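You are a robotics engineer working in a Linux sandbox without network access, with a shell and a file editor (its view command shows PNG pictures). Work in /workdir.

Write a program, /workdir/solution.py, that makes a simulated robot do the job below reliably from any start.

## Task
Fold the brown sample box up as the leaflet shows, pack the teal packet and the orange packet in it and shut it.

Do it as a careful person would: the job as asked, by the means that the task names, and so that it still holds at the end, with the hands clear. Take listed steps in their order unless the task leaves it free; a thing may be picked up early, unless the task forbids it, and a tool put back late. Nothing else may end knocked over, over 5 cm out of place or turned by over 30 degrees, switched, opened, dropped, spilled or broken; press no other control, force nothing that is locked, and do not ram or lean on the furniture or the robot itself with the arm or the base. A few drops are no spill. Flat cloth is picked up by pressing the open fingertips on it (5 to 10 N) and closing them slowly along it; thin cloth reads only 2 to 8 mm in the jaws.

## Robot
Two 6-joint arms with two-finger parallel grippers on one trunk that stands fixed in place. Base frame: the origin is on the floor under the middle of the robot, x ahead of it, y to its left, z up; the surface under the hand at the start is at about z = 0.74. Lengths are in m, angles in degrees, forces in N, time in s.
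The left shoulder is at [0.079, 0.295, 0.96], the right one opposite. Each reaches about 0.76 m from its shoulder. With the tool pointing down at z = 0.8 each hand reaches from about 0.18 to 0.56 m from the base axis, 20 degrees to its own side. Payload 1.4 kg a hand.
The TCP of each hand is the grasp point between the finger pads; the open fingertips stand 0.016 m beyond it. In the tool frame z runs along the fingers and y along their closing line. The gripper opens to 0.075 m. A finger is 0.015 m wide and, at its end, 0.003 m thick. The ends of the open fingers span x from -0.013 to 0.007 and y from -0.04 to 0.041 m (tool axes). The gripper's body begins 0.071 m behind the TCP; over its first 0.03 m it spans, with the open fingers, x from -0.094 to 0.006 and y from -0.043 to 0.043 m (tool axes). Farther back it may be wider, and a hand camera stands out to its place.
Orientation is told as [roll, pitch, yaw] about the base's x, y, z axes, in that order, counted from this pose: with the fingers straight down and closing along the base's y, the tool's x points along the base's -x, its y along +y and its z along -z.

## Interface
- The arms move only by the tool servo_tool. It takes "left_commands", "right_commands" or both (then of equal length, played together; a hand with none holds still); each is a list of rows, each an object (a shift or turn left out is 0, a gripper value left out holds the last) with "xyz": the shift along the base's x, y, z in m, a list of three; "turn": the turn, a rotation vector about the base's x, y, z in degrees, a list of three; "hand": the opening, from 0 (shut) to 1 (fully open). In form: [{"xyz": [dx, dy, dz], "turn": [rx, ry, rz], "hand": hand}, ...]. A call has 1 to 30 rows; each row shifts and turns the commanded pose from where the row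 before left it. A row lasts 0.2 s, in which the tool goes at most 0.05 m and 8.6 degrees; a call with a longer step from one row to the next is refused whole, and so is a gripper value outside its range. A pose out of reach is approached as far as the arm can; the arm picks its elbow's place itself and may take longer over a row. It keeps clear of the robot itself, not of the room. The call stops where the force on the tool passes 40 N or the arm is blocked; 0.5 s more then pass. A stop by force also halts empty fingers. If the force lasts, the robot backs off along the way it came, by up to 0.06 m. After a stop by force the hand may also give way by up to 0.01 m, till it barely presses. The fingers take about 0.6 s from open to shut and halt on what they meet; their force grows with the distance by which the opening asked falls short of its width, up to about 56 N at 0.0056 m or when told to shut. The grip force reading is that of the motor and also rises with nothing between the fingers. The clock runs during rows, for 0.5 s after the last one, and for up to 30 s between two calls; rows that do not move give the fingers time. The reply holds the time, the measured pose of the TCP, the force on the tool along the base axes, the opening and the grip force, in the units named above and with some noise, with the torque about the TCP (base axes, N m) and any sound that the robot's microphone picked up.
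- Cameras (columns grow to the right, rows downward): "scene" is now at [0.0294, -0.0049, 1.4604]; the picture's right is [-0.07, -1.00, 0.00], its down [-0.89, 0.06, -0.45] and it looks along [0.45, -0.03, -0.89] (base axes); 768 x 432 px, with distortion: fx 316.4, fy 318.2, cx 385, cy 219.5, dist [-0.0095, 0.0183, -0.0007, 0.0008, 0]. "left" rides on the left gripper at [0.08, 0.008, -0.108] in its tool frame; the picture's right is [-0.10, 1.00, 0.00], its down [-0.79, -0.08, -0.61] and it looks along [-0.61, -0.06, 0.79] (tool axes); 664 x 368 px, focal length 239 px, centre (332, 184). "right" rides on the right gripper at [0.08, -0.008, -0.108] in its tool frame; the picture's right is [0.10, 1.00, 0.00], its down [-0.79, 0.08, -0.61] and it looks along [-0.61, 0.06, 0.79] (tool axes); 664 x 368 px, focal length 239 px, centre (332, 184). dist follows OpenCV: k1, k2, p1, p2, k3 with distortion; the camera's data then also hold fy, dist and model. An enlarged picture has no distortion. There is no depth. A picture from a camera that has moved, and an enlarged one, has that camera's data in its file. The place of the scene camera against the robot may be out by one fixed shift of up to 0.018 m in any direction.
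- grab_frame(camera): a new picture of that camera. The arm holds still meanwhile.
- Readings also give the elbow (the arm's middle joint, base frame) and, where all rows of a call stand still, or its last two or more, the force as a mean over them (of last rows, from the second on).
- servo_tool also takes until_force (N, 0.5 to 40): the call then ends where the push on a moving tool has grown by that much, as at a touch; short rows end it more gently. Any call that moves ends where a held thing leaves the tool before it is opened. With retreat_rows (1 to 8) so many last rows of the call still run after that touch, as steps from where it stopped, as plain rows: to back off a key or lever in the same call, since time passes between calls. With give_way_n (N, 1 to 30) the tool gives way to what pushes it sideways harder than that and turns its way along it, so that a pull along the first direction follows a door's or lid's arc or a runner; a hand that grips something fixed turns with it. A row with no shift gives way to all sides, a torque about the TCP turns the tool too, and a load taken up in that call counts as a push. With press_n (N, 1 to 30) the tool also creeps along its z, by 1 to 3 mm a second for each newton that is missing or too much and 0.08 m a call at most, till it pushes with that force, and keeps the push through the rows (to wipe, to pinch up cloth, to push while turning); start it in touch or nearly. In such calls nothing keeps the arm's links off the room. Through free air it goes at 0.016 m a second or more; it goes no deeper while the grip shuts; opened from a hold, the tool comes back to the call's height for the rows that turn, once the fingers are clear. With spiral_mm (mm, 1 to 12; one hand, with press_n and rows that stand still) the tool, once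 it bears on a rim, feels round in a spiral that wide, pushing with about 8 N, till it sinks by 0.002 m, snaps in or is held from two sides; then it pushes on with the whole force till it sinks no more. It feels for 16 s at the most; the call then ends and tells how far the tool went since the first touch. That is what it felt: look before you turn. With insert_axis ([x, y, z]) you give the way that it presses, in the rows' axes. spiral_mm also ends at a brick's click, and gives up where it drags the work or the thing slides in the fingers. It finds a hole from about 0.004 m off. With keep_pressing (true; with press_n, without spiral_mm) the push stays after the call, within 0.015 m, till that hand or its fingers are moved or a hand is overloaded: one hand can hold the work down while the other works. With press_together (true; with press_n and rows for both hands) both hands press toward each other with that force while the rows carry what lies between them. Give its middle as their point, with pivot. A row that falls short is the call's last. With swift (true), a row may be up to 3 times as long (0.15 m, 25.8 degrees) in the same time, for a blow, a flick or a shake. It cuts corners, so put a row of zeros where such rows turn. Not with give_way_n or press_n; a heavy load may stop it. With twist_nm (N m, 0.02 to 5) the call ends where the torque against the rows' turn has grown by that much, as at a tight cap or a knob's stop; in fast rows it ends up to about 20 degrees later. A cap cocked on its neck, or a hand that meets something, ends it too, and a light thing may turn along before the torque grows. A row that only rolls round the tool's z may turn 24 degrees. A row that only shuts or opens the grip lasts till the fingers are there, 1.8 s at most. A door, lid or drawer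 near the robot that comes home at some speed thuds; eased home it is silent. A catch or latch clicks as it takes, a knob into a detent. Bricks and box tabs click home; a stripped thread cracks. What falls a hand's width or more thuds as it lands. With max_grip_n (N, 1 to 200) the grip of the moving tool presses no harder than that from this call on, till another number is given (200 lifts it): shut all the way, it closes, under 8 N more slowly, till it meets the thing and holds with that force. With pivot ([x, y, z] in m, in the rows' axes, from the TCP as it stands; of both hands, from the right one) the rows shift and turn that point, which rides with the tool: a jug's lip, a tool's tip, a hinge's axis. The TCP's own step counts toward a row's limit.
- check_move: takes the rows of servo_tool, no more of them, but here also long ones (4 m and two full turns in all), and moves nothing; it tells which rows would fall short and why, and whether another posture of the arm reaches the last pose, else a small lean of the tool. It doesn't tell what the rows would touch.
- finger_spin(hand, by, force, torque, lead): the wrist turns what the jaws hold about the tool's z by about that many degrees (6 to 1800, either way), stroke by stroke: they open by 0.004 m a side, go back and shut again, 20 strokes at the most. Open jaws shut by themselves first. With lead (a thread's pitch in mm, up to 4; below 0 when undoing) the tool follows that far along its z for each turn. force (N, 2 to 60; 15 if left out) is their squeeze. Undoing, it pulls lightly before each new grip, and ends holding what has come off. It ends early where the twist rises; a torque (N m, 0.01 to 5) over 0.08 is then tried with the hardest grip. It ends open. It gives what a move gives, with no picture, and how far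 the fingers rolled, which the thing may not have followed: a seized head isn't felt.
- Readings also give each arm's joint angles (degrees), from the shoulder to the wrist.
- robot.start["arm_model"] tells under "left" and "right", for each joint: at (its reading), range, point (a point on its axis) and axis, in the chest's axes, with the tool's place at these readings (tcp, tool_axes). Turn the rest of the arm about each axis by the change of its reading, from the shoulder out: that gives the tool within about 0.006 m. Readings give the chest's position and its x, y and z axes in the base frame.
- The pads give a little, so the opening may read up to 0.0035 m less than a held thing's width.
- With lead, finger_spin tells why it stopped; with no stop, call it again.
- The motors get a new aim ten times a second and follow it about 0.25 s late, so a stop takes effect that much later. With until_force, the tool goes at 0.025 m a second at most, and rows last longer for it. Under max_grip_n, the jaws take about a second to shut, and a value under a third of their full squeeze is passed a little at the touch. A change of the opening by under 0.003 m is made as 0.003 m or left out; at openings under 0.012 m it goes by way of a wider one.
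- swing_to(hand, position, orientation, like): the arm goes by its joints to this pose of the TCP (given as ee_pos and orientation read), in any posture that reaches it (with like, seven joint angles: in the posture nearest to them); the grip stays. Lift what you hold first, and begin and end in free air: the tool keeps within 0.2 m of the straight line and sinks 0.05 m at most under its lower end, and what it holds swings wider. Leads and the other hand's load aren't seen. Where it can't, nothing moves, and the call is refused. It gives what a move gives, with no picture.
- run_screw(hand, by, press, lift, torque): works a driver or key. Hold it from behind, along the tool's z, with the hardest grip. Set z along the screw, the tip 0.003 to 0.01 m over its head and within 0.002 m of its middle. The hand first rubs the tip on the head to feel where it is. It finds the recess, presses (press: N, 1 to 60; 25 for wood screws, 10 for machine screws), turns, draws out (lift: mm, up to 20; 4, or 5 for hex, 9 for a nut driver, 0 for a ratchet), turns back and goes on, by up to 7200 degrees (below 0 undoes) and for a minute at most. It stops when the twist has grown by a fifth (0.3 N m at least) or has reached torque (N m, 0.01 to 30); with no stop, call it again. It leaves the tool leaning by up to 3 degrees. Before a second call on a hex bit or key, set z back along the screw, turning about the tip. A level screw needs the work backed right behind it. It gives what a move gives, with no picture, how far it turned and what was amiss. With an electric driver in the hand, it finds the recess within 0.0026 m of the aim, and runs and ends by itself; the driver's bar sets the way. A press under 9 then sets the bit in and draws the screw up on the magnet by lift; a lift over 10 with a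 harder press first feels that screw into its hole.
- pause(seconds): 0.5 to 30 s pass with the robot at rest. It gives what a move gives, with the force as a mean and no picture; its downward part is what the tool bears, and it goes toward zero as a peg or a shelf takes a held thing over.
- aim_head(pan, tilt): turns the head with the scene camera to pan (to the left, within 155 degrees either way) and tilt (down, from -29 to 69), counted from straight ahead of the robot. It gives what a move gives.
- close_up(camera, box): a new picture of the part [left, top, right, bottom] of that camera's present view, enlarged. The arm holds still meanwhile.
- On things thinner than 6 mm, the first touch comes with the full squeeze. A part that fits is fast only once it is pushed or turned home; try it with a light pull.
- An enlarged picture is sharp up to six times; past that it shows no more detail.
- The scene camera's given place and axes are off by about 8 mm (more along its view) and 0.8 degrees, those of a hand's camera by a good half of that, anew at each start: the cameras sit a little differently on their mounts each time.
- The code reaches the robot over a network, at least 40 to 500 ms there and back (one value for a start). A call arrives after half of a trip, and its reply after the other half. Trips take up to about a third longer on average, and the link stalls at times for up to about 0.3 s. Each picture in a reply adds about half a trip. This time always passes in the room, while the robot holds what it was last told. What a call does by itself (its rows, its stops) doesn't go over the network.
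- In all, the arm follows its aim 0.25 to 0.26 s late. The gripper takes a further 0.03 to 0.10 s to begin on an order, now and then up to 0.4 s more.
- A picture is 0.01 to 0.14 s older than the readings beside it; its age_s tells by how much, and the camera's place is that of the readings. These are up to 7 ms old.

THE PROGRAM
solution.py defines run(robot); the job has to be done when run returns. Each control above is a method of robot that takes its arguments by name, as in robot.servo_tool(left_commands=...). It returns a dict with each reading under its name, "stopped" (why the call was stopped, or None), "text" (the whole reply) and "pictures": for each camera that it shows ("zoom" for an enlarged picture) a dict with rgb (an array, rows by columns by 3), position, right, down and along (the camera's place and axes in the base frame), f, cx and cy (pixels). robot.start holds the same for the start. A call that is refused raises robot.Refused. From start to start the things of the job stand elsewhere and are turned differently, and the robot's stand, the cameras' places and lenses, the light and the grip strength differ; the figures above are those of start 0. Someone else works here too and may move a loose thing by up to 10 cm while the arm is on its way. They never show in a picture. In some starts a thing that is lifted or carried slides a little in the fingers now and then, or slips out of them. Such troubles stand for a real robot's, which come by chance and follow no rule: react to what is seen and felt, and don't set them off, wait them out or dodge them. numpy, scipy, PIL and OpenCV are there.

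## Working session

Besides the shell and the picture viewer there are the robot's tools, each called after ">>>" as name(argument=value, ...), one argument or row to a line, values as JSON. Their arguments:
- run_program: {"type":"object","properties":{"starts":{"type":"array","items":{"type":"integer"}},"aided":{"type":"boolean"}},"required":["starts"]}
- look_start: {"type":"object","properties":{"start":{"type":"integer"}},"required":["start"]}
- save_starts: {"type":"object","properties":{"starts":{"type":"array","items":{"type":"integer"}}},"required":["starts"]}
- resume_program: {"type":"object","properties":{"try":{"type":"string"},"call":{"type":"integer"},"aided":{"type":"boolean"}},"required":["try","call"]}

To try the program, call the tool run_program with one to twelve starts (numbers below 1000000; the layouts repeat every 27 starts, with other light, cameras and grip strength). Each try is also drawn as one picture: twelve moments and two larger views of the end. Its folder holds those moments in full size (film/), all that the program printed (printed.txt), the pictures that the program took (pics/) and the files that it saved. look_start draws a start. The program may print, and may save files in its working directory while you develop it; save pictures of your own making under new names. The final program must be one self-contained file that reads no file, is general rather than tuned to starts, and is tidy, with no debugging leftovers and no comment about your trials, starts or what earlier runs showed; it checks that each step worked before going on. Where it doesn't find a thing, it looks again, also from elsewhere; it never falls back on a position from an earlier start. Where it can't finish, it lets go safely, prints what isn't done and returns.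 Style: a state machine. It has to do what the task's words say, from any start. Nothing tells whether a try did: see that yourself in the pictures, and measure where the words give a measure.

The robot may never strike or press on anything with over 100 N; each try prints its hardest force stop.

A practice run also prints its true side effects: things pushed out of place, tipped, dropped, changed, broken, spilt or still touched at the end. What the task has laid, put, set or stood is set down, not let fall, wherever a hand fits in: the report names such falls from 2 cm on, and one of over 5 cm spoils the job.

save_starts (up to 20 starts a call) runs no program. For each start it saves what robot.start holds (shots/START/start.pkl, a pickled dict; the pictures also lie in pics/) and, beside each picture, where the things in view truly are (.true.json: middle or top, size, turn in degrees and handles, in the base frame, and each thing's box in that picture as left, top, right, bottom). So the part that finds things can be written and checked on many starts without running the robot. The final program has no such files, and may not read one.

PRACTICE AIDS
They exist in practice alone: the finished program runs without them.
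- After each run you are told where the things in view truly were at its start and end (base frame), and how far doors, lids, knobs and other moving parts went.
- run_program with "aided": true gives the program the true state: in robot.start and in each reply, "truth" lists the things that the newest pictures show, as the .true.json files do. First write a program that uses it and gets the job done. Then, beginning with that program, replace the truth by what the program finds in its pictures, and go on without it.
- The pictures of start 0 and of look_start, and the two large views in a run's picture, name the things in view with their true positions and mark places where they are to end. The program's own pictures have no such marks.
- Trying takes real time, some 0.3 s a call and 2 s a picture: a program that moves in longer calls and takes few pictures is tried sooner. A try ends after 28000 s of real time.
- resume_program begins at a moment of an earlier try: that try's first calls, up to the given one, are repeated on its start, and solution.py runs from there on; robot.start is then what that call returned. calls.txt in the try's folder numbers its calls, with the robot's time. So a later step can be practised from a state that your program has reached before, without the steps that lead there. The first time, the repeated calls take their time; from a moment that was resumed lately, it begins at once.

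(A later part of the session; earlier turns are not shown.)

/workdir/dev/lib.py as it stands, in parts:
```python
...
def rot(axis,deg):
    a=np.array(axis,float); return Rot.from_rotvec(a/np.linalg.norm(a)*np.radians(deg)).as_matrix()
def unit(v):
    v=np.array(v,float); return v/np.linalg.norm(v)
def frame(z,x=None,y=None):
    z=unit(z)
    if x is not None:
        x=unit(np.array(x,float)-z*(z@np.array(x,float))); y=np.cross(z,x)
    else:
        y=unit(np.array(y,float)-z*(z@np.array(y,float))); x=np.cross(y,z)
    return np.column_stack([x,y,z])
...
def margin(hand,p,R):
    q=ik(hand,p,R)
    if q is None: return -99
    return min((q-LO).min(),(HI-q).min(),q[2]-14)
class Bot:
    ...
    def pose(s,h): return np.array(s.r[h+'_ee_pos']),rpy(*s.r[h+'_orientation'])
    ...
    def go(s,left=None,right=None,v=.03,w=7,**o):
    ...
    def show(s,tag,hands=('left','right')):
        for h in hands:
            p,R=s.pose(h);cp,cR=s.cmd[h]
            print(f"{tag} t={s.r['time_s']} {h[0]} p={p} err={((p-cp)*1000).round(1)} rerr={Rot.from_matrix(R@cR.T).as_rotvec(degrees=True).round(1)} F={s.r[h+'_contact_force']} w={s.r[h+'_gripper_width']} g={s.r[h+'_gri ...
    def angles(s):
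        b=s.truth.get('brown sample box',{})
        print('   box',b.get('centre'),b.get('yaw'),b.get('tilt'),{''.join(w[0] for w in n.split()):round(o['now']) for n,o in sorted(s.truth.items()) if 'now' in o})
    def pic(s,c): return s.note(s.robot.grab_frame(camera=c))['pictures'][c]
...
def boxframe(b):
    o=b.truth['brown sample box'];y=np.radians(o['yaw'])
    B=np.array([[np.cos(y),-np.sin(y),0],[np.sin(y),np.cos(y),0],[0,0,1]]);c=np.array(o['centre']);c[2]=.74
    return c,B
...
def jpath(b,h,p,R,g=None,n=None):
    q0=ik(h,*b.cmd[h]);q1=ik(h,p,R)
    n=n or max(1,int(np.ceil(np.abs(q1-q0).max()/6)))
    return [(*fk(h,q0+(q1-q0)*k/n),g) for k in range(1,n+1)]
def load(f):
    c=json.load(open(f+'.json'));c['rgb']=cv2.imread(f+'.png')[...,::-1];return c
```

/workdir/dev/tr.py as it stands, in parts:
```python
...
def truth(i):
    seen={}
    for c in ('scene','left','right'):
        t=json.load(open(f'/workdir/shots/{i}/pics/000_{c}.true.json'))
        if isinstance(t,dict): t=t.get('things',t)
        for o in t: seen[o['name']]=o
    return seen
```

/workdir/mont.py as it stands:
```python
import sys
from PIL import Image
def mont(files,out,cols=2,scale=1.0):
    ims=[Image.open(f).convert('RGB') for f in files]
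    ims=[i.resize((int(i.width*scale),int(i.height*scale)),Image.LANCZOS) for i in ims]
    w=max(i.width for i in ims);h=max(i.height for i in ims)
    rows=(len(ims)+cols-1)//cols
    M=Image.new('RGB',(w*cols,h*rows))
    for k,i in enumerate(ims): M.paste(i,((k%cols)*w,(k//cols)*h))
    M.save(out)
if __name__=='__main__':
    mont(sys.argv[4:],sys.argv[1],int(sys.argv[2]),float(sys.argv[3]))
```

```bash
cd /workdir; ls; ls dev runs; cat dev/lib.py; cat dev/mk.sh; cat last.sh
```

```text
dev
last.sh
mont.py
pics
runs
shots
solution.py
start0
dev:
e1.py
e2.py
e3.py
e4.py
e5.py
e6.py
lib.py
mk.sh
rect.py
tr.py
v4.py

runs:
002_start0
003_start0
004_start0
005_start0
006_start0
007_start0
008_start0
009_start0
010_start0
011_start0
013_start0
014_start0
015_start0
015_start16
015_start8
import numpy as np, cv2, pickle, json
from scipy.spatial.transform import Rotation as Rot
np.set_printoptions(precision=4,suppress=True,linewidth=200)
R0=np.diag([-1.,1,-1])
def rpy(r,p,y): return Rot.from_euler('xyz',[r,p,y],degrees=True).as_matrix()@R0
def to_rpy(R): return Rot.from_matrix(R@R0).as_euler('xyz',degrees=True)
def rot(axis,deg):
    a=np.array(axis,float); return Rot.from_rotvec(a/np.linalg.norm(a)*np.radians(deg)).as_matrix()
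def unit(v):
    v=np.array(v,float); return v/np.linalg.norm(v)
def frame(z,x=None,y=None):
    z=unit(z)
    if x is not None:
        x=unit(np.array(x,float)-z*(z@np.array(x,float))); y=np.cross(z,x)
    else:
        y=unit(np.array(y,float)-z*(z@np.array(y,float))); x=np.cross(y,z)
    return np.column_stack([x,y,z])
LO=np.array([-148,-88,2,-88,-88,-118.]);HI=np.array([173,118,175,88,88,118.])
def ik(hand,p,R):
    """joint angles (azimuth, shoulder, elbow, wrist pitch, wrist side, roll); None when too far"""
    W=np.array(p)+R@np.array([-.044,0,-.16625])-np.array([.06,.3 if hand=='left' else -.3,.96])
    az=np.arctan2(W[1],W[0]); e=np.array([np.cos(az),np.sin(az),0]); n=np.array([-e[1],e[0],0])
    z=R[:,2]; side=np.arcsin(np.clip(z@n,-1,1)); a3=np.arctan2(z[2],z@e)
    if a3>np.pi/2: a3-=2*np.pi
    r=W@e-.02-.074*np.cos(a3); h=W[2]-.074*np.sin(a3)
    d=np.hypot(r,h); L1,L2=.264,.25225
    if d>L1+L2: return None
    a1=np.arctan2(h,r)+np.arccos(np.clip((L1*L1+d*d-L2*L2)/(2*L1*d),-1,1))
    a2=np.arctan2(h-L1*np.sin(a1),r-L1*np.cos(a1))
    q2=90-np.degrees(a1); q4=103.755-q2-np.degrees(a2); q5=90-q2-q4-np.degrees(a3)
    x0=e*np.sin(a3)-np.array([0,0,1.])*np.cos(a3); y0=np.cross(z,x0)
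    roll=np.degrees(np.arctan2(R[:,0]@y0,R[:,0]@x0))
    return np.array([np.degrees(az),q2,q4,q5,np.degrees(side),roll])
def margin(hand,p,R):
    q=ik(hand,p,R)
    if q is None: return -99
    return min((q-LO).min(),(HI-q).min(),q[2]-14)
class Bot:
    def __init__(s,robot,cmd=None):
        s.robot=robot; s.r=robot.start
        s.cmd={h:s.pose(h) for h in('left','right')}
        s.truth={}
        s.note(robot.start)
    def note(s,r):
        if 'left_ee_pos' in r: s.r=r
        for o in r.get('truth',[]): s.truth[o['name'].replace('brown sample box ','')]=o
        return r
    def pose(s,h): return np.array(s.r[h+'_ee_pos']),rpy(*s.r[h+'_orientation'])
    def rows(s,h,path,v,w):
        p,R=s.cmd[h]; out=[]
        for wp in path:
            p1,R1=np.array(wp[0],float),(R if wp[1] is None else wp[1]); g=wp[2] if len(wp)>2 else None
            rv=Rot.from_matrix(R1@R.T).as_rotvec(degrees=True)
            n=max(1,int(np.ceil(max(np.linalg.norm(p1-p)/v,np.linalg.norm(rv)/w))))
            for k in range(n):
                row={'xyz':((p1-p)/n).tolist(),'turn':(rv/n).tolist()}
                if g is not None: row['hand']=g
                out.append(row)
            p,R=p1,R1
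        s.cmd[h]=(p,R); return out
    def go(s,left=None,right=None,v=.03,w=7,**o):
        rows={h:s.rows(h,pa,v,w) for h,pa in(('left',left),('right',right)) if pa}
        n=max(map(len,rows.values()))
        for h in rows: rows[h]+=[{'xyz':[0,0,0]}]*(n-len(rows[h]))
        for k in range(0,n,30):
            r=s.note(s.robot.servo_tool(**{h+'_commands':x[k:k+30] for h,x in rows.items()},**o))
            if r['stopped']:
                print('STOPPED',r['stopped'])
                for h in rows: s.cmd[h]=s.pose(h)
                break
        return r
    def show(s,tag,hands=('left','right')):
        for h in hands:
            p,R=s.pose(h);cp,cR=s.cmd[h]
            print(f"{tag} t={s.r['time_s']} {h[0]} p={p} err={((p-cp)*1000).round(1)} rerr={Rot.from_matrix(R@cR.T).as_rotvec(degrees=True).round(1)} F={s.r[h+'_contact_force']} w={s.r[h+'_gripper_width']} g={s.r[h+'_grip_force']}")
    def angles(s):
        b=s.truth.get('brown sample box',{})
        print('   box',b.get('centre'),b.get('yaw'),b.get('tilt'),{''.join(w[0] for w in n.split()):round(o['now']) for n,o in sorted(s.truth.items()) if 'now' in o})
    def pic(s,c): return s.note(s.robot.grab_frame(camera=c))['pictures'][c]
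    def zoom(s,c,box): return s.note(s.robot.close_up(camera=c,box=[int(x) for x in box]))['pictures']['zoom']
def proj(pic,P):
    d=np.atleast_2d(P)-np.array(pic['position']);z=d@pic['along']
    return np.c_[pic['cx']+pic['f']*(d@pic['right'])/z,pic['cy']+pic.get('fy',pic['f'])*(d@pic['down'])/z]
def boxframe(b):
    o=b.truth['brown sample box'];y=np.radians(o['yaw'])
    B=np.array([[np.cos(y),-np.sin(y),0],[np.sin(y),np.cos(y),0],[0,0,1]]);c=np.array(o['centre']);c[2]=.74
    return c,B
def tip(P,R): return np.array(P)-.016*R[:,2]
def fk(hand,q):
    az,q2,q4,q5,side,roll=np.radians(q)
    e=np.array([np.cos(az),np.sin(az),0]); n=np.array([-e[1],e[0],0]); up=np.array([0,0,1.])
    d=lambda a:e*np.cos(a)+up*np.sin(a)
    a1=np.pi/2-q2; a2=np.radians(103.755)-q2-q4; a3=np.pi/2-q2-q4-q5
    W=np.array([.06,.3 if hand=='left' else -.3,.96])+.02*e+.264*d(a1)+.25225*d(a2)+.074*d(a3)
    z=d(a3)*np.cos(side)+n*np.sin(side); x0=d(a3-np.pi/2); y0=np.cross(z,x0)
    x=x0*np.cos(roll)+y0*np.sin(roll); R=np.column_stack([x,np.cross(z,x),z])
    return W+R@np.array([.044,0,.16625]),R
def jpath(b,h,p,R,g=None,n=None):
    q0=ik(h,*b.cmd[h]);q1=ik(h,p,R)
    n=n or max(1,int(np.ceil(np.abs(q1-q0).max()/6)))
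    return [(*fk(h,q0+(q1-q0)*k/n),g) for k in range(1,n+1)]
def load(f):
    c=json.load(open(f+'.json'));c['rgb']=cv2.imread(f+'.png')[...,::-1];return c
#!/bin/bash
cd /workdir/dev; cat lib.py "$@" | grep -v '^from lib import' > ../solution.py
#!/bin/bash
# montage of the newest run's own pictures: last.sh cols scale [first] [last]
cd /workdir; d=$(ls -d runs/*/ | tail -1); fs=$(ls $d/pics/*.png | grep -v /000_ | sed -n "${3:-1},${4:-100}p"); echo $fs | tr ' ' '\n' | xargs -n1 basename | tr '\n' ' '; python3 mont.py pics/m.png $1 $2 $fs
```

View /workdir/start0/pics/000_scene.png

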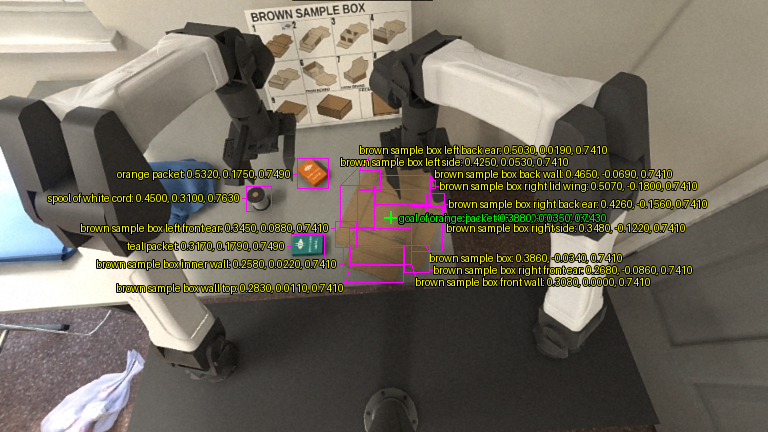

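```bash
cd /workdir; ls pics; ls runs/002_start0/pics runs/003_start0/pics; cat dev/e4.py; cat dev/e5.py; cat dev/e6.py
```

```text
m.png
m2.png
runs/002_start0/pics:
000_left.json
000_left.png
000_right.json
000_right.png
000_scene.json
000_scene.png
003_scene.json
003_scene.png
004_zoom.json
004_zoom.png

runs/003_start0/pics:
000_left.json
000_left.png
000_right.json
000_right.png
000_scene.json
000_scene.png
003_zoom.json
003_zoom.png
004_zoom.json
004_zoom.png
005_zoom.json
005_zoom.png
006_zoom.json
006_zoom.png
008_zoom.json
008_zoom.png
009_zoom.json
009_zoom.png
010_zoom.json
010_zoom.png
from lib import *
def run(robot):
    b=Bot(robot)
    robot.aim_head(pan=0,tilt=60)
    sc=b.pic('scene');cam=np.array(sc['position'])
    b.go(left=[([.3,.4,1.0],None)],right=[([.33,-.1,1.0],None)])
    P=np.array([.42,-.02,1.02]);v=unit(P-cam);z=unit(np.array([.8,.6,0])-v*(v@[.8,.6,0]))
    out=[]
    for nm,R,g in [('y',frame(z,y=-v),0.),('x',frame(z,x=v),0.),('xo',frame(z,x=v),1.),('xh',frame(z,x=v),.3)]:
        print(nm,ik('right',P,R),margin('right',P,R))
        if margin('right',P,R)<3: R=R@np.diag([-1,-1,1]);print(ik('right',P,R))
        b.go(right=[(P,R,g)]);b.go(right=[(P,R,g)]*2)
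        u=proj(sc,P-.06*z)[0]
        pic=b.zoom('scene',[u[0]-130,u[1]-73,u[0]+130,u[1]+73]);out.append((nm,pic,b.pose('right')))
    pickle.dump(out,open('geo.pkl','wb'))
from lib import *
def cases():
    out=[]
    P=np.array([.53,-.03,.743])
    for g in (0.,1.):
        for a in (0,30,45,55,65,72,80,86):
            s,c=np.sin(np.radians(a)),np.cos(np.radians(a));e=unit([1,.15,0])
            R=frame(e*s-[0,0,c],y=-(-e*c-[0,0,s]))
            out.append(('y',a,g,P if a>30 else np.array([.42,-.05,.743]),R,np.array([0,-.0375*g,.016])))
    for a in (0,15,30,45,55):
        s,c=np.sin(np.radians(a)),np.cos(np.radians(a));e=unit([.15,-1,0])
        out.append(('-x',a,0.,np.array([.40,-.13,.743]),frame(e*s-[0,0,c],x=(e*c+[0,0,s])),np.array([0,0,.016])))
    for a in (15,30,45,55):
        s,c=np.sin(np.radians(a)),np.cos(np.radians(a));e=unit([1,.15,0])
        out.append(('+x',a,0.,P-[.05,0,0],frame(e*s-[0,0,c],x=-(e*c+[0,0,s])),np.array([0,0,.016])))
    return out
def run(robot):
    b=Bot(robot)
    b.go(left=[([.3,.45,1.0],None)])
    for nm,a,g,P,R,off in cases():
        if margin('right',P-R@off+[0,0,.09],R)<2 or margin('right',P-R@off,R)<2: print('skip',nm,a);continue
        b.go(right=[(b.cmd['right'][0]+[0,0,.05],None),(P-R@off+[0,0,.09],R,g)])
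        z=.05
        for k in range(8):
            b.go(right=[(P-R@off+[0,0,z],R)],v=.015);p,Rm=b.pose('right');h=(p+Rm@off)[2]-.743
            if h-z>.014:break
            z-=.012
        print(nm,a,g,'tip height',round(h*1000,1),'tilt',round(np.degrees(np.arccos(-Rm[2,2])),1),b.r['right_contact_force'][2])
        b.go(right=[(P-R@off+[0,0,.06],R)])
from lib import *
def plan(h,c,rng,n):
    out=[]
    while len(out)<n:
        q=np.array([rng.uniform(0,50)*(1 if h=='right' else -1),rng.uniform(10,80),rng.uniform(40,150),rng.uniform(-70,80),rng.uniform(-65,65),rng.uniform(-110,110)])
        p,R=fk(h,q)
        cam=p+R@[.08,0,-.108];al=R@[-.61,0,.79]
        body=[p+R@v for v in([.0,.04,.016],[0,-.04,.016],[-.1,.05,-.07],[-.1,-.05,-.07],[.1,0,-.1],[-.044,0,-.17])]
        if min(x[2] for x in body)<.785 or p[2]>.87 or max(x[0] for x in body)>.62 or abs(p[1]-c[1])>.15: continue
        d=R.T@(c-cam)
        if unit(d)@unit([-.25,0,.95])<.92 or np.linalg.norm(d)>.3: continue
        out.append(q)
    out.sort(key=lambda q:q[5])
    return out
def run(robot):
    b=Bot(robot);c,B=boxframe(b);rng=np.random.default_rng(1);log=[]
    tr=dict(b.truth)
    b.go(left=[([.3,.45,1.0],R0,1.)],right=[([.3,-.45,1.0],R0,1.)])
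    for h in('left','right'):
        for k,q in enumerate(plan(h,c,rng,22)):
            p,R=fk(h,q)
            b.go(**{h:[(b.cmd[h][0]+[0,0,.04],None)]+jpath(b,h,p+[0,0,.04],R)+[(p,R)]})
            if k%3==2: b.go(**{h:[(p+[0,0,.015],R)]})
            pic=b.pic(h);log.append((h,b.cmd[h],b.pose(h),pic))
        b.go(**{h:[(b.cmd[h][0]+[0,0,.06],None)]+jpath(b,h,[.3,.45 if h=='left' else -.45,1.],R0)})
    robot.aim_head(pan=0,tilt=60);sc=b.pic('scene');u=proj(sc,c+B@[0,.05,0])[0]
    z=b.zoom('scene',[u[0]-160,u[1]-90,u[0]+160,u[1]+90])
    pickle.dump((tr,log,sc,z,b.truth),open('cal.pkl','wb'))
```

```bash
cd /workdir; python3 mont.py pics/m.png 2 1 runs/003_start0/pics/003_zoom.png runs/003_start0/pics/004_zoom.png runs/003_start0/pics/005_zoom.png runs/003_start0/pics/006_zoom.png
```

```text
(no output)
```

View /workdir/pics/m.png

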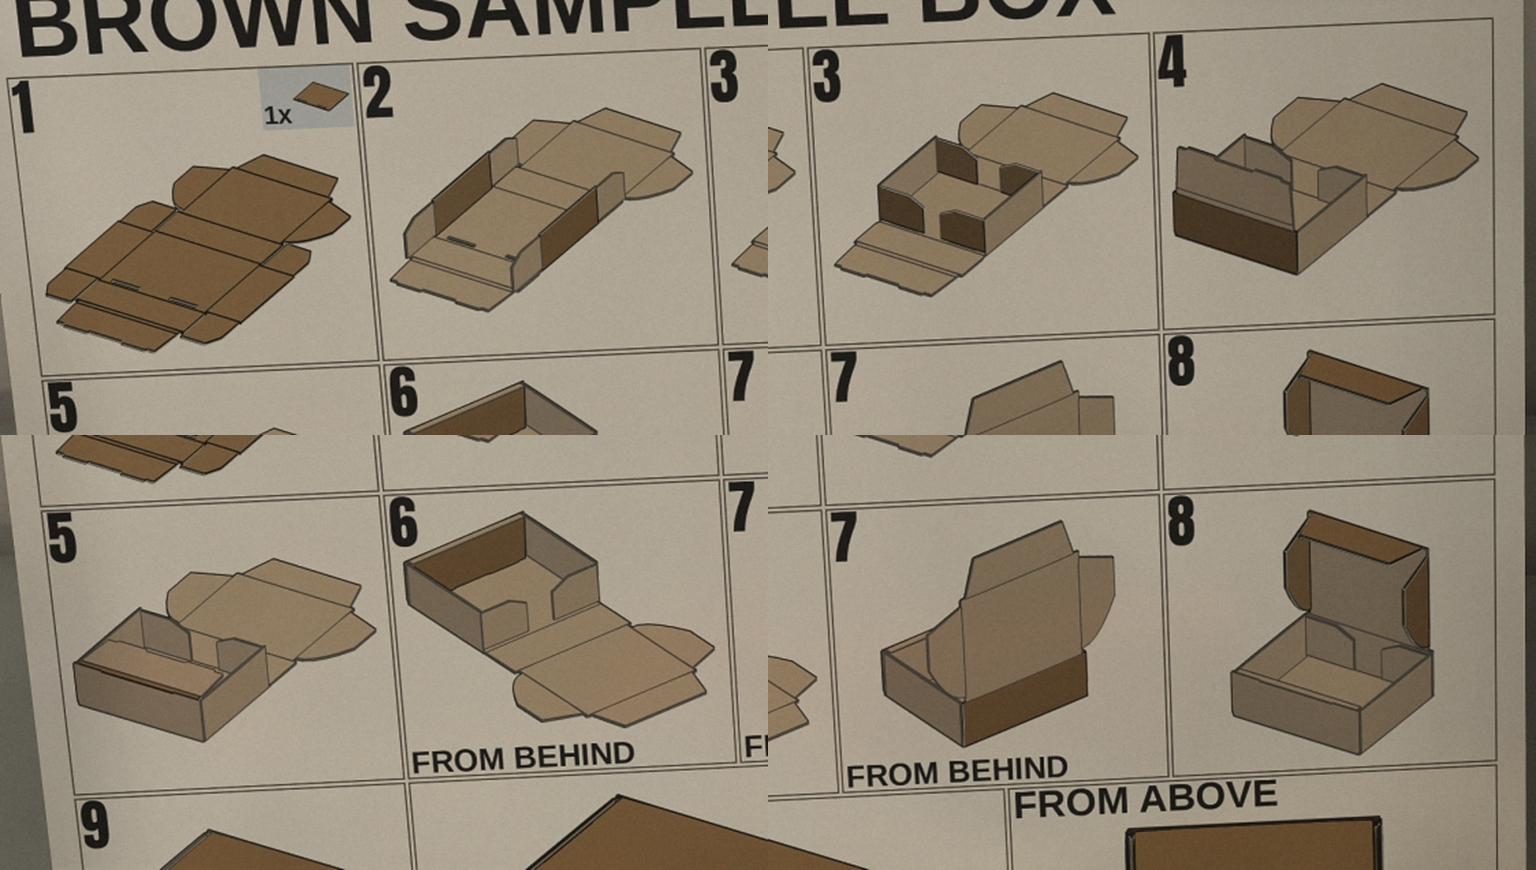

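```bash
cd /workdir; cat dev/e3.py; cat runs/010_start0/calls.txt | head -30; python3 -c "
import json
t=json.load(open('shots/0/pics/000_scene.true.json'))
print(json.dumps(t)[:3000])"
```

```text
from lib import *
def run(robot):
    b=Bot(robot)
    b.pic('scene')
    c,B=boxframe(b)
    W=lambda x,y,z:c+B@np.array([x,y,z])/1000
    Rl=B@frame([np.sin(.75),0,-np.cos(.75)],x=[0,-1,0])
    L=lambda x,y,z:(tip(W(x,y,z),Rl),Rl,0.)
    print(ik('left',*L(25,0,0)[:2]))
    p=b.pose('left')[0]
    b.go(left=[(p+[0,0,.04],None)]);b.go(left=[L(25,0,30)]);b.go(left=[L(25,0,-5)]);b.go(left=[L(25,0,-45)]);b.show('hold',['left'])
    c,B=boxframe(b)
    a=np.radians(60);g=0.
    Rr=B@frame([-np.sin(a),0,-np.cos(a)],x=[0,-1,0]);off=np.array([0,0,.016])
    Rt=lambda x,y,z:(W(x,y,z)-Rr@off,Rr,g)
    def s(tag):
        p,R=b.pose('right'); print(tag,(B.T@(p+R@off-c)*1000).round(1),(B.T@b.r['right_contact_force']).round(1),(B.T@(b.truth['brown sample box']['centre']-c)*1000).round(),b.truth['right side']['now'],b.truth['right front ear']['now'])
    b.go(right=[Rt(170,0,60)]);b.go(right=[Rt(160,0,-30)]);b.go(right=[Rt(105,0,-30)],v=.01)
    for x,z in [(105,-10),(105,0),(105,10),(100,20),(95,30),(140,-10),(105,-10),(95,25),(85,35),(140,0),(105,0),(85,35),(68,38),(130,20),(100,20),(68,38),(50,36),(120,35),(50,36),(35,30),(110,40)]:
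        b.go(right=[Rt(x,0,z)],v=.01); s((x,z))
        if (x,z) in[(35,30)]: b.pic('right')
    b.pic('scene')
1 1.2 s aim_head
2 3.6 s servo_tool
3 4.0 s grab_frame
4 6.1 s servo_tool
5 7.4 s servo_tool
6 8.7 s servo_tool
7 9.9 s servo_tool
8 11.1 s servo_tool
9 12.3 s servo_tool
10 13.8 s servo_tool
11 14.8 s servo_tool
12 15.1 s grab_frame
13 18.1 s servo_tool
14 19.7 s servo_tool
15 21.7 s servo_tool
16 22.1 s grab_frame
17 23.6 s servo_tool
18 24.9 s servo_tool
19 26.1 s servo_tool
20 27.3 s servo_tool
21 28.9 s servo_tool
22 30.6 s servo_tool
23 31.8 s servo_tool
24 33.6 s servo_tool
25 35.5 s servo_tool
26 36.7 s servo_tool
27 38.7 s servo_tool
28 40.8 s servo_tool
29 42.2 s servo_tool
30 44.4 s servo_tool
{"time_s": 0.0, "things": [{"name": "brown sample box", "centre": [0.386, -0.034, 0.741], "size": [0.143, 0.123, 0.003], "yaw": -114.0, "tilt": 0, "foot_top_z": [0.74, 0.743], "box": [357, 189, 425, 245]}, {"name": "teal packet", "centre": [0.317, 0.179, 0.749], "size": [0.048, 0.075, 0.018], "yaw": -1.0, "tilt": 0, "foot_top_z": [0.74, 0.758], "box": [291, 234, 324, 257]}, {"name": "brown sample box inside", "top": [0.388, -0.035, 0.743], "size": [0.116, 0.086], "yaw": -114.0}, {"name": "orange packet", "centre": [0.532, 0.175, 0.749], "size": [0.048, 0.075, 0.018], "yaw": -48.0, "tilt": 0, "foot_top_z": [0.74, 0.758], "box": [297, 158, 328, 188]}, {"name": "brown sample box right side", "centre": [0.348, -0.122, 0.741], "moves": "turns", "axis": [-0.91, 0.4, 0.0], "pivot": [0.358, -0.1, 0.741], "now": -0.0, "shut_open": [90.0, 0.0], "box": [411, 206, 442, 251]}, {"name": "brown sample box right front ear", "centre": [0.268, -0.086, 0.741], "handles": [[0.249, -0.073, 0.741]], "moves": "turns", "axis": [0.4, 0.91, 0.0], "pivot": [0.294, -0.099, 0.741], "now":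 -0.0, "shut_open": [90.0, 0.0], "box": [404, 245, 429, 272]}, {"name": "spool of white cord", "centre": [0.45, 0.31, 0.763], "size": [0.046, 0.046, 0.046], "yaw": 180.0, "tilt": 0, "foot_top_z": [0.74, 0.786], "box": [246, 186, 271, 211]}, {"name": "brown sample box front wall", "centre": [0.308, 0.0, 0.741], "moves": "turns", "axis": [0.4, 0.91, 0.0], "pivot": [0.33, -0.009, 0.741], "now": -0.0, "shut_open": [90.0, 0.0], "box": [349, 228, 411, 264]}, {"name": "brown sample box wall top", "centre": [0.283, 0.011, 0.741], "moves": "turns", "axis": [0.4, 0.91, 0.0], "pivot": [0.286, 0.01, 0.741], "now": -0.0, "shut_open": [90.0, 0.0], "box": [350, 245, 403, 265]}, {"name": "brown sample box right back ear", "centre": [0.426, -0.156, 0.741], "handles": [[0.446, -0.16, 0.741]], "moves": "turns", "axis": [-0.4, -0.91, 0.0], "pivot": [0.401, -0.146, 0.741], "now": 0.0, "shut_open": [90.0, 0.0], "box": [426, 193, 444, 211]}, {"name": "brown sample box inner wall", "centre": [0.258, 0.022, 0.741], "handles": [[0.244, 0.029, 0.741]], "moves": "turns", "axis": [0.4, 0.91, 0.0], "pivot": [0.28, 0.013, 0.741], "now": 0.0, "shut_open": [90.0, 0.0], "box": [343, 247, 403, 282]}, {"name": "brown sample box left front ear", "centre": [0.345, 0.088, 0.741], "handles": [[0.32, 0.089, 0.741]], "moves": "turns", "axis": [0.4, 0.91, 0.0], "pivot": [0.372, 0.077, 0.741], "now": -0.0, "shut_open": [90.0, 0.0], "box": [335, 221, 356, 247]}, {"name": "brown sample box back wall", "centre": [0.465, -0.069, 0.741], "moves": "turns", "axis": [-0.4, -0.91, 0.0], "pivot": [0.443, -0.059, 0.741], "now": -0.0, "shut_open": [90.0, 0.0], "box": [375, 175, 430, 204]}, {"name": "brown sample box left side", "centre": [0.425, 0.053, 0.741], "moves": "turns", "axis": [0.91, -0.4, 0.0], "pivot": [0.415, 0.031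, 0.741], "now": -0.0, "shut_open": [90.0, 0.0], "box": [340, 185, 374, 227]}, {"name": "brown sample box left back ear", 
```

```bash
cd /workdir; cat >> dev/lib.py <<'EOF'
def pinch_pose(H,a,d0,ang,r,beta,flip,s=0.):
    """tool pose that pinches a panel folded by ang about axis a through H, with the tips r from the hinge"""
    a=unit(a);d=rot(a,ang)@d0;n=np.cross(a,d);b=np.radians(beta)
    R=frame(-d*np.cos(b)+a*np.sin(b),y=n*flip)
    return H+a*s+d*r-.016*R[:,2],R
def best_pinch(h,H,a,d0,angs,r,betas=range(-40,41,10),s=0.):
    c=[(min(margin(h,*pinch_pose(H,a,d0,x,r,be,f,s)) for x in angs)-.1*abs(be),be,f) for be in betas for f in(1,-1)]
    return max(c)
def part(b,n):
    o=b.truth[n];return np.array(o['pivot']),unit(o['axis']),o['now']
EOF
cat > dev/e7.py <<'EOF'
from lib import *
def run(robot):
    b=Bot(robot)
    b.pic('scene');b.angles()
    c,B=boxframe(b)
    H=c+B@[.0715,0,.0015];a=-B[:,1];d0=B[:,0]
    m,be,f=best_pinch('right',H,a,d0,range(20,151,10),.018);print(m,be,f)
    P=lambda ang,r,g,dz=0:(pinch_pose(H,a,d0,ang,r,be,f)[0]+[0,0,dz],pinch_pose(H,a,d0,ang,r,be,f)[1],g)
    R=P(25,0,0)[1]
    T=lambda x,z,g:(c+B@[x,0,z]-.016*R[:,2],R,g)
    b.go(right=jpath(b,'right',*T(.17,.06,.8)));b.go(right=[T(.16,.01,.8),T(.10,.01,.8)],v=.015);b.show('pre',['right']);b.pic('right')
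    b.go(left=[(b.pose('left')[0]+[0,0,.03],None),(np.array([.3,.25,.9]),None)])
    b.go(right=[P(25,.022,.4)]*2+[P(25,.022,0.)]*4);b.show('pinch',['right']);b.angles();b.pic('right')
    last=25
    for ang in (60,90,110,130,150):
        b.go(right=[P(x,.022,0.,-.008) for x in np.arange(last,ang+1,5)]);b.show(f'at {ang}',['right']);b.angles()
        if ang in(90,150): b.pic('right')
        now=.6*ang
        b.go(right=[P(ang,.022,.2)]*2+[P((ang+now)/2,.025,.4),P(now,.025,.5)],v=.02);b.angles()
        c,B=boxframe(b);H=c+B@[.0715,0,.0015];a=-B[:,1];d0=B[:,0]
        last=b.truth['right side']['now']
        b.go(right=[P(last,.022,.4)]*2+[P(last,.022,0.)]*4)
    b.go(right=[P(last,.022,.5)]*2+[P(last,.09,.5)]);b.angles()
    robot.pause(seconds=10);b.pic('scene');b.angles()
EOF
dev/mk.sh e7.py
```

```text
(no output)
```

>>> resume_program(
  try="runs/010_start0",
  call=10,
  aided=true,
)

```text
start 0: the program ran to its end; ended at 81 s after 27 calls; force stops 0; side effects: sample box is still touched; sample box right side is still touched; picture: runs/016_start0/film.png
truly, at the start (base frame, m): brown sample box middle [0.386, -0.034, 0.741], turned -114.0 degrees; teal packet middle [0.317, 0.179, 0.749], turned -1.0 degrees; brown sample box inside top [0.388, -0.035, 0.743], turned -114.0 degrees; orange packet middle [0.532, 0.175, 0.749], turned -48.0 degrees; brown sample box right side middle [0.348, -0.122, 0.741], turned to -0.0 degrees (shut 90.0, open 0.0); brown sample box right front ear middle [0.268, -0.086, 0.741], turned to -0.0 degrees (shut 90.0, open 0.0); spool of white cord middle [0.45, 0.31, 0.763], turned 180.0 degrees; brown sample box front wall middle [0.308, 0.0, 0.741], turned to -0.0 degrees (shut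 90.0, open 0.0); brown sample box wall top middle [0.283, 0.011, 0.741], turned to -0.0 degrees (shut 90.0, open 0.0); brown sample box right back ear middle [0.426, -0.156, 0.741], turned to 0.0 degrees (shut 90.0, open 0.0); brown sample box inner wall middle [0.258, 0.022, 0.741], turned to 0.0 degrees (shut 90.0, open 0.0); brown sample box left front ear middle [0.345, 0.088, 0.741], turned to -0.0 degrees (shut 90.0, open 0.0); brown sample box back wall middle [0.465, -0.069, 0.741], turned to -0.0 degrees (shut 90.0, open 0.0); brown sample box left side middle [0.425, 0.053, 0.741], turned to -0.0 degrees (shut 90.0, open 0.0); brown sample box left back ear middle [0.503, 0.019, 0.741], turned to 0.0 degrees (shut 90.0, open 0.0); brown sample box right lid wing middle [0.507, -0.18, 0.741], turned to 0.0 degrees (shut 90.0, open 0.0)
truly, at the end (base frame, m): brown sample box middle [0.385, -0.072, 0.741], turned -88.0 degrees; teal packet middle [0.317, 0.179, 0.749], turned -1.0 degrees; brown sample box inside top [0.387, -0.072, 0.743], turned -88.0 degrees; orange packet middle [0.532, 0.175, 0.749], turned -48.0 degrees; brown sample box right side middle [0.388, -0.138, 0.765], turned to 102.7 degrees (shut 90.0, open 0.0); brown sample box right back ear middle [0.473, -0.135, 0.765], turned to -0.3 degrees (shut 90.0, open 0.0); brown sample box right front ear middle [0.301, -0.142, 0.765], turned to -0.3 degrees (shut 90.0, open 0.0); brown sample box back wall middle [0.471, -0.069, 0.742], turned to 0.1 degrees (shut 90.0, open 0.0); brown sample box front wall middle [0.3, -0.076, 0.742], turned to 0.2 degrees (shut 90.0, open 0.0); brown sample box wall top middle [0.272, -0.077, 0.742], turned to -0.2 degrees (shut 90.0, open 0.0); brown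 sample box left side middle [0.381, 0.023, 0.745], turned to 8.4 degrees (shut 90.0, open 0.0); brown sample box right lid wing middle [0.558, -0.15, 0.742], turned to -0.0 degrees (shut 90.0, open 0.0); brown sample box inner wall middle [0.245, -0.078, 0.742], turned to 0.0 degrees (shut 90.0, open 0.0); brown sample box lid middle [0.551, -0.065, 0.742], turned to -0.1 degrees (shut 90.0, open 0.0); brown sample box left back ear middle [0.466, 0.026, 0.746], turned to 1.0 degrees (shut 90.0, open 0.0); brown sample box left front ear middle [0.294, 0.019, 0.745], turned to 0.5 degrees (shut 90.0, open 0.0)
truly, parts that move: brown sample box right side turns from 90 (shut) to 0 (open) degrees: -0 at the start, -0 to 139.3 on the way, 102.7 at the end; brown sample box right front ear turns from 90 (shut) to 0 (open) degrees: -0 at the start, -8 to 0.3 on the way, -0.3 at the end; brown sample box front wall turns from 90 (shut) to 0 (open) degrees: -0 at the start, -0 to 1 on the way, 0.2 at the end; brown sample box wall top turns from 90 (shut) to 0 (open) degrees: -0 at the start, -0.2 to 0.1 on the way, -0.2 at the end; brown sample box right back ear turns from 90 (shut) to 0 (open) degrees: 0 at the start, -8.2 to 0 on the way, -0.3 at the end; brown sample box inner wall turns from 90 (shut) to 0 (open) degrees: 0 at the start, 0 to 0.1 on the way, 0 at the end; brown sample box left front ear turns from 90 (shut) to 0 (open) degrees: -0 at the start, -0 to 0.5 on the way, 0.5 at the end; brown sample box back wall turns from 90 (shut) to 0 (open) degrees: -0 at the start, -0.2 to 2.2 on the way, 0.1 at the end
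4.   2.9] F=[-5.5, -0.5, 5.6] w=0.0021 g=55.6
   box [0.37, -0.106, 0.743] -106.0 1 {'bw': 1, 'fw': 0, 'iw': 0, 'lbe': 1, 'lfe': 0, 'llw': 0, 'ls': 0, 'l': 0, 'rbe': 0, 'rfe': 0, 'rlw': 0, 'rs': 67, 'wt': 0}
   box [0.367, -0.102, 0.742] -107.0 0 {'bw': 0, 'fw': 0, 'iw': 0, 'lbe': 1, 'lfe': 0, 'llw': 0, 'ls': 0, 'l': 0, 'rbe': 0, 'rfe': 0, 'rlw': 0, 'rs': 30, 'wt': 0}
at 90 t=37.3 r p=[ 0.3613 -0.1649  0.7644] err=[20.4  3.9 -6.1] rerr=[-6.4  5.8 -0.7] F=[-6.5, -4.3, 1.9] w=0.0021 g=56.4
   box [0.37, -0.102, 0.743] -103.0 2 {'bw': 2, 'fw': 0, 'iw': 0, 'lbe': 2, 'lfe': 0, 'llw': 0, 'ls': 0, 'l': 0, 'rbe': 0, 'rfe': 0, 'rlw': 0, 'rs': 100, 'wt': 0}
   box [0.365, -0.097, 0.742] -102.0 0 {'bw': 0, 'fw': 0, 'iw': 0, 'lbe': 1, 'lfe': 0, 'llw': 0, 'ls': 0, 'l': 0, 'rbe': 0, 'rfe': 0, 'rlw': 0, 'rs': 50, 'wt': 0}
at 110 t=45.9 r p=[ 0.3671 -0.1494  0.773 ] err=[19.7  4.1  4.7] rerr=[-7.5  4.5 -3. ] F=[-5.5, -4.8, 8.5] w=0.0024 g=55.9
   box [0.376, -0.095, 0.751] -100.0 7 {'bw': 2, 'fw': 0, 'iw': 0, 'lbe': 1, 'lfe': 0, 'llw': 2, 'ls': 7, 'l': 2, 'rbe': 0, 'rfe': 0, 'rlw': 0, 'rs': 112, 'wt': 0}
   box [0.369, -0.09, 0.741] -98.0 0 {'bw': 0, 'fw': 0, 'iw': 0, 'lbe': 1, 'lfe': 0, 'llw': 1, 'ls': 1, 'l': 0, 'rbe': 0, 'rfe': 0, 'rlw': 0, 'rs': 56, 'wt': 0}
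at 130 t=55.4 r p=[ 0.3745 -0.1331  0.757 ] err=[17.5  2.9 -4.5] rerr=[-8.4  2.8 -4.3] F=[-7.6, -10.4, 5.9] w=0.0021 g=56.0
   box [0.374, -0.085, 0.747] -97.0 3 {'bw': 2, 'fw': 0, 'iw': 0, 'lbe': 2, 'lfe': 0, 'llw': 1, 'ls': 2, 'l': 0, 'rbe': -8, 'rfe': -8, 'rlw': 0, 'rs': 139, 'wt': 0}
   box [0.366, -0.084, 0.741] -95.0 0 {'bw': 0, 'fw': 0, 'iw': 0, 'lbe': 1, 'lfe': 0, 'llw': 1, 'ls': 1, 'l': 0, 'rbe': -1, 'rfe': 0, 'rlw': 0, 'rs': 72, 'wt': 0}
at 150 t=64.3 r p=[ 0.3975 -0.1041  0.799 ] err=[40.5 19.8 45.2] rerr=[ 7.3  0.5 -0.3] F=[-13.9, -22.7, 26.3] w=0.0035 g=55.7
   box [0.395, -0.061, 0.769] -87.0 23 {'bw': 2, 'fw': 1, 'iw': 0, 'lbe': 1, 'lfe': 0, 'llw': 7, 'ls': 23, 'l': 8, 'rbe': -2, 'rfe': 0, 'rlw': 0, 'rs': 115, 'wt': 0}
   box [0.381, -0.075, 0.741] -88.0 0 {'bw': 0, 'fw': 0, 'iw': 0, 'lbe': 1, 'lfe': 0, 'llw': 1, 'ls': 8, 'l': 0, 'rbe': 0, 'rfe': 0, 'rlw': 0, 'rs': 131, 'wt': 0}
   box [0.385, -0.073, 0.741] -88.0 0 {'bw': 0, 'fw': 0, 'iw': 0, 'lbe': 1, 'lfe': 0, 'llw': 1, 'ls': 8, 'l': 0, 'rbe': 0, 'rfe': 0, 'rlw': 0, 'rs': 103, 'wt': 0}
   box [0.385, -0.072, 0.741] -88.0 0 {'bw': 0, 'fw': 0, 'iw': 0, 'lbe': 1, 'lfe': 0, 'llw': 1, 'ls': 8, 'l': 0, 'rbe': 0, 'rfe': 0, 'rlw': 0, 'rs': 103, 'wt': 0}
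```

```bash
cd /workdir; head -8 runs/016_start0/printed.txt; ./last.sh 2 1
```

```text
   box [0.371, -0.113, 0.742] -111.0 0 {'bw': 0, 'fw': 0, 'iw': 0, 'lbe': 0, 'lfe': 0, 'llw': 0, 'ls': 0, 'l': 0, 'rbe': 0, 'rfe': 0, 'rs': 0, 'wt': 0}
-11.002111946419618 -20 1
pre t=19.9 r p=[ 0.3407 -0.2191  0.7475] err=[15.5 -2.  -8.9] rerr=[-8.5  5.8  3.7] F=[0.9, -2.6, 2.9] w=0.0598 g=0.2
pinch t=26.3 r p=[ 0.3455 -0.2052  0.7589] err=[17.3  3.9  1.7] rerr=[-6.   4.1  5. ] F=[0.0, -0.9, 5.8] w=0.0021 g=56.4
   box [0.363, -0.111, 0.741] -106.0 0 {'bw': 0, 'fw': 0, 'iw': 0, 'lbe': 0, 'lfe': 0, 'llw': 0, 'ls': 0, 'l': 0, 'rbe': 0, 'rfe': 0, 'rlw': 0, 'rs': 32, 'wt': 0}
at 60 t=29.2 r p=[ 0.3607 -0.1846  0.7685] err=[27.1 10.5  2.9] rerr=[-4.3  4.   2.9] F=[-5.5, -0.5, 5.6] w=0.0021 g=55.6
   box [0.37, -0.106, 0.743] -106.0 1 {'bw': 1, 'fw': 0, 'iw': 0, 'lbe': 1, 'lfe': 0, 'llw': 0, 'ls': 0, 'l': 0, 'rbe': 0, 'rfe': 0, 'rlw': 0, 'rs': 67, 'wt': 0}
   box [0.367, -0.102, 0.742] -107.0 0 {'bw': 0, 'fw': 0, 'iw': 0, 'lbe': 1, 'lfe': 0, 'llw': 0, 'ls': 0, 'l': 0, 'rbe': 0, 'rfe': 0, 'rlw': 0, 'rs': 30, 'wt': 0}
015_scene.png 019_right.png 023_right.png 030_right.png 044_right.png 051_scene.png 
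```

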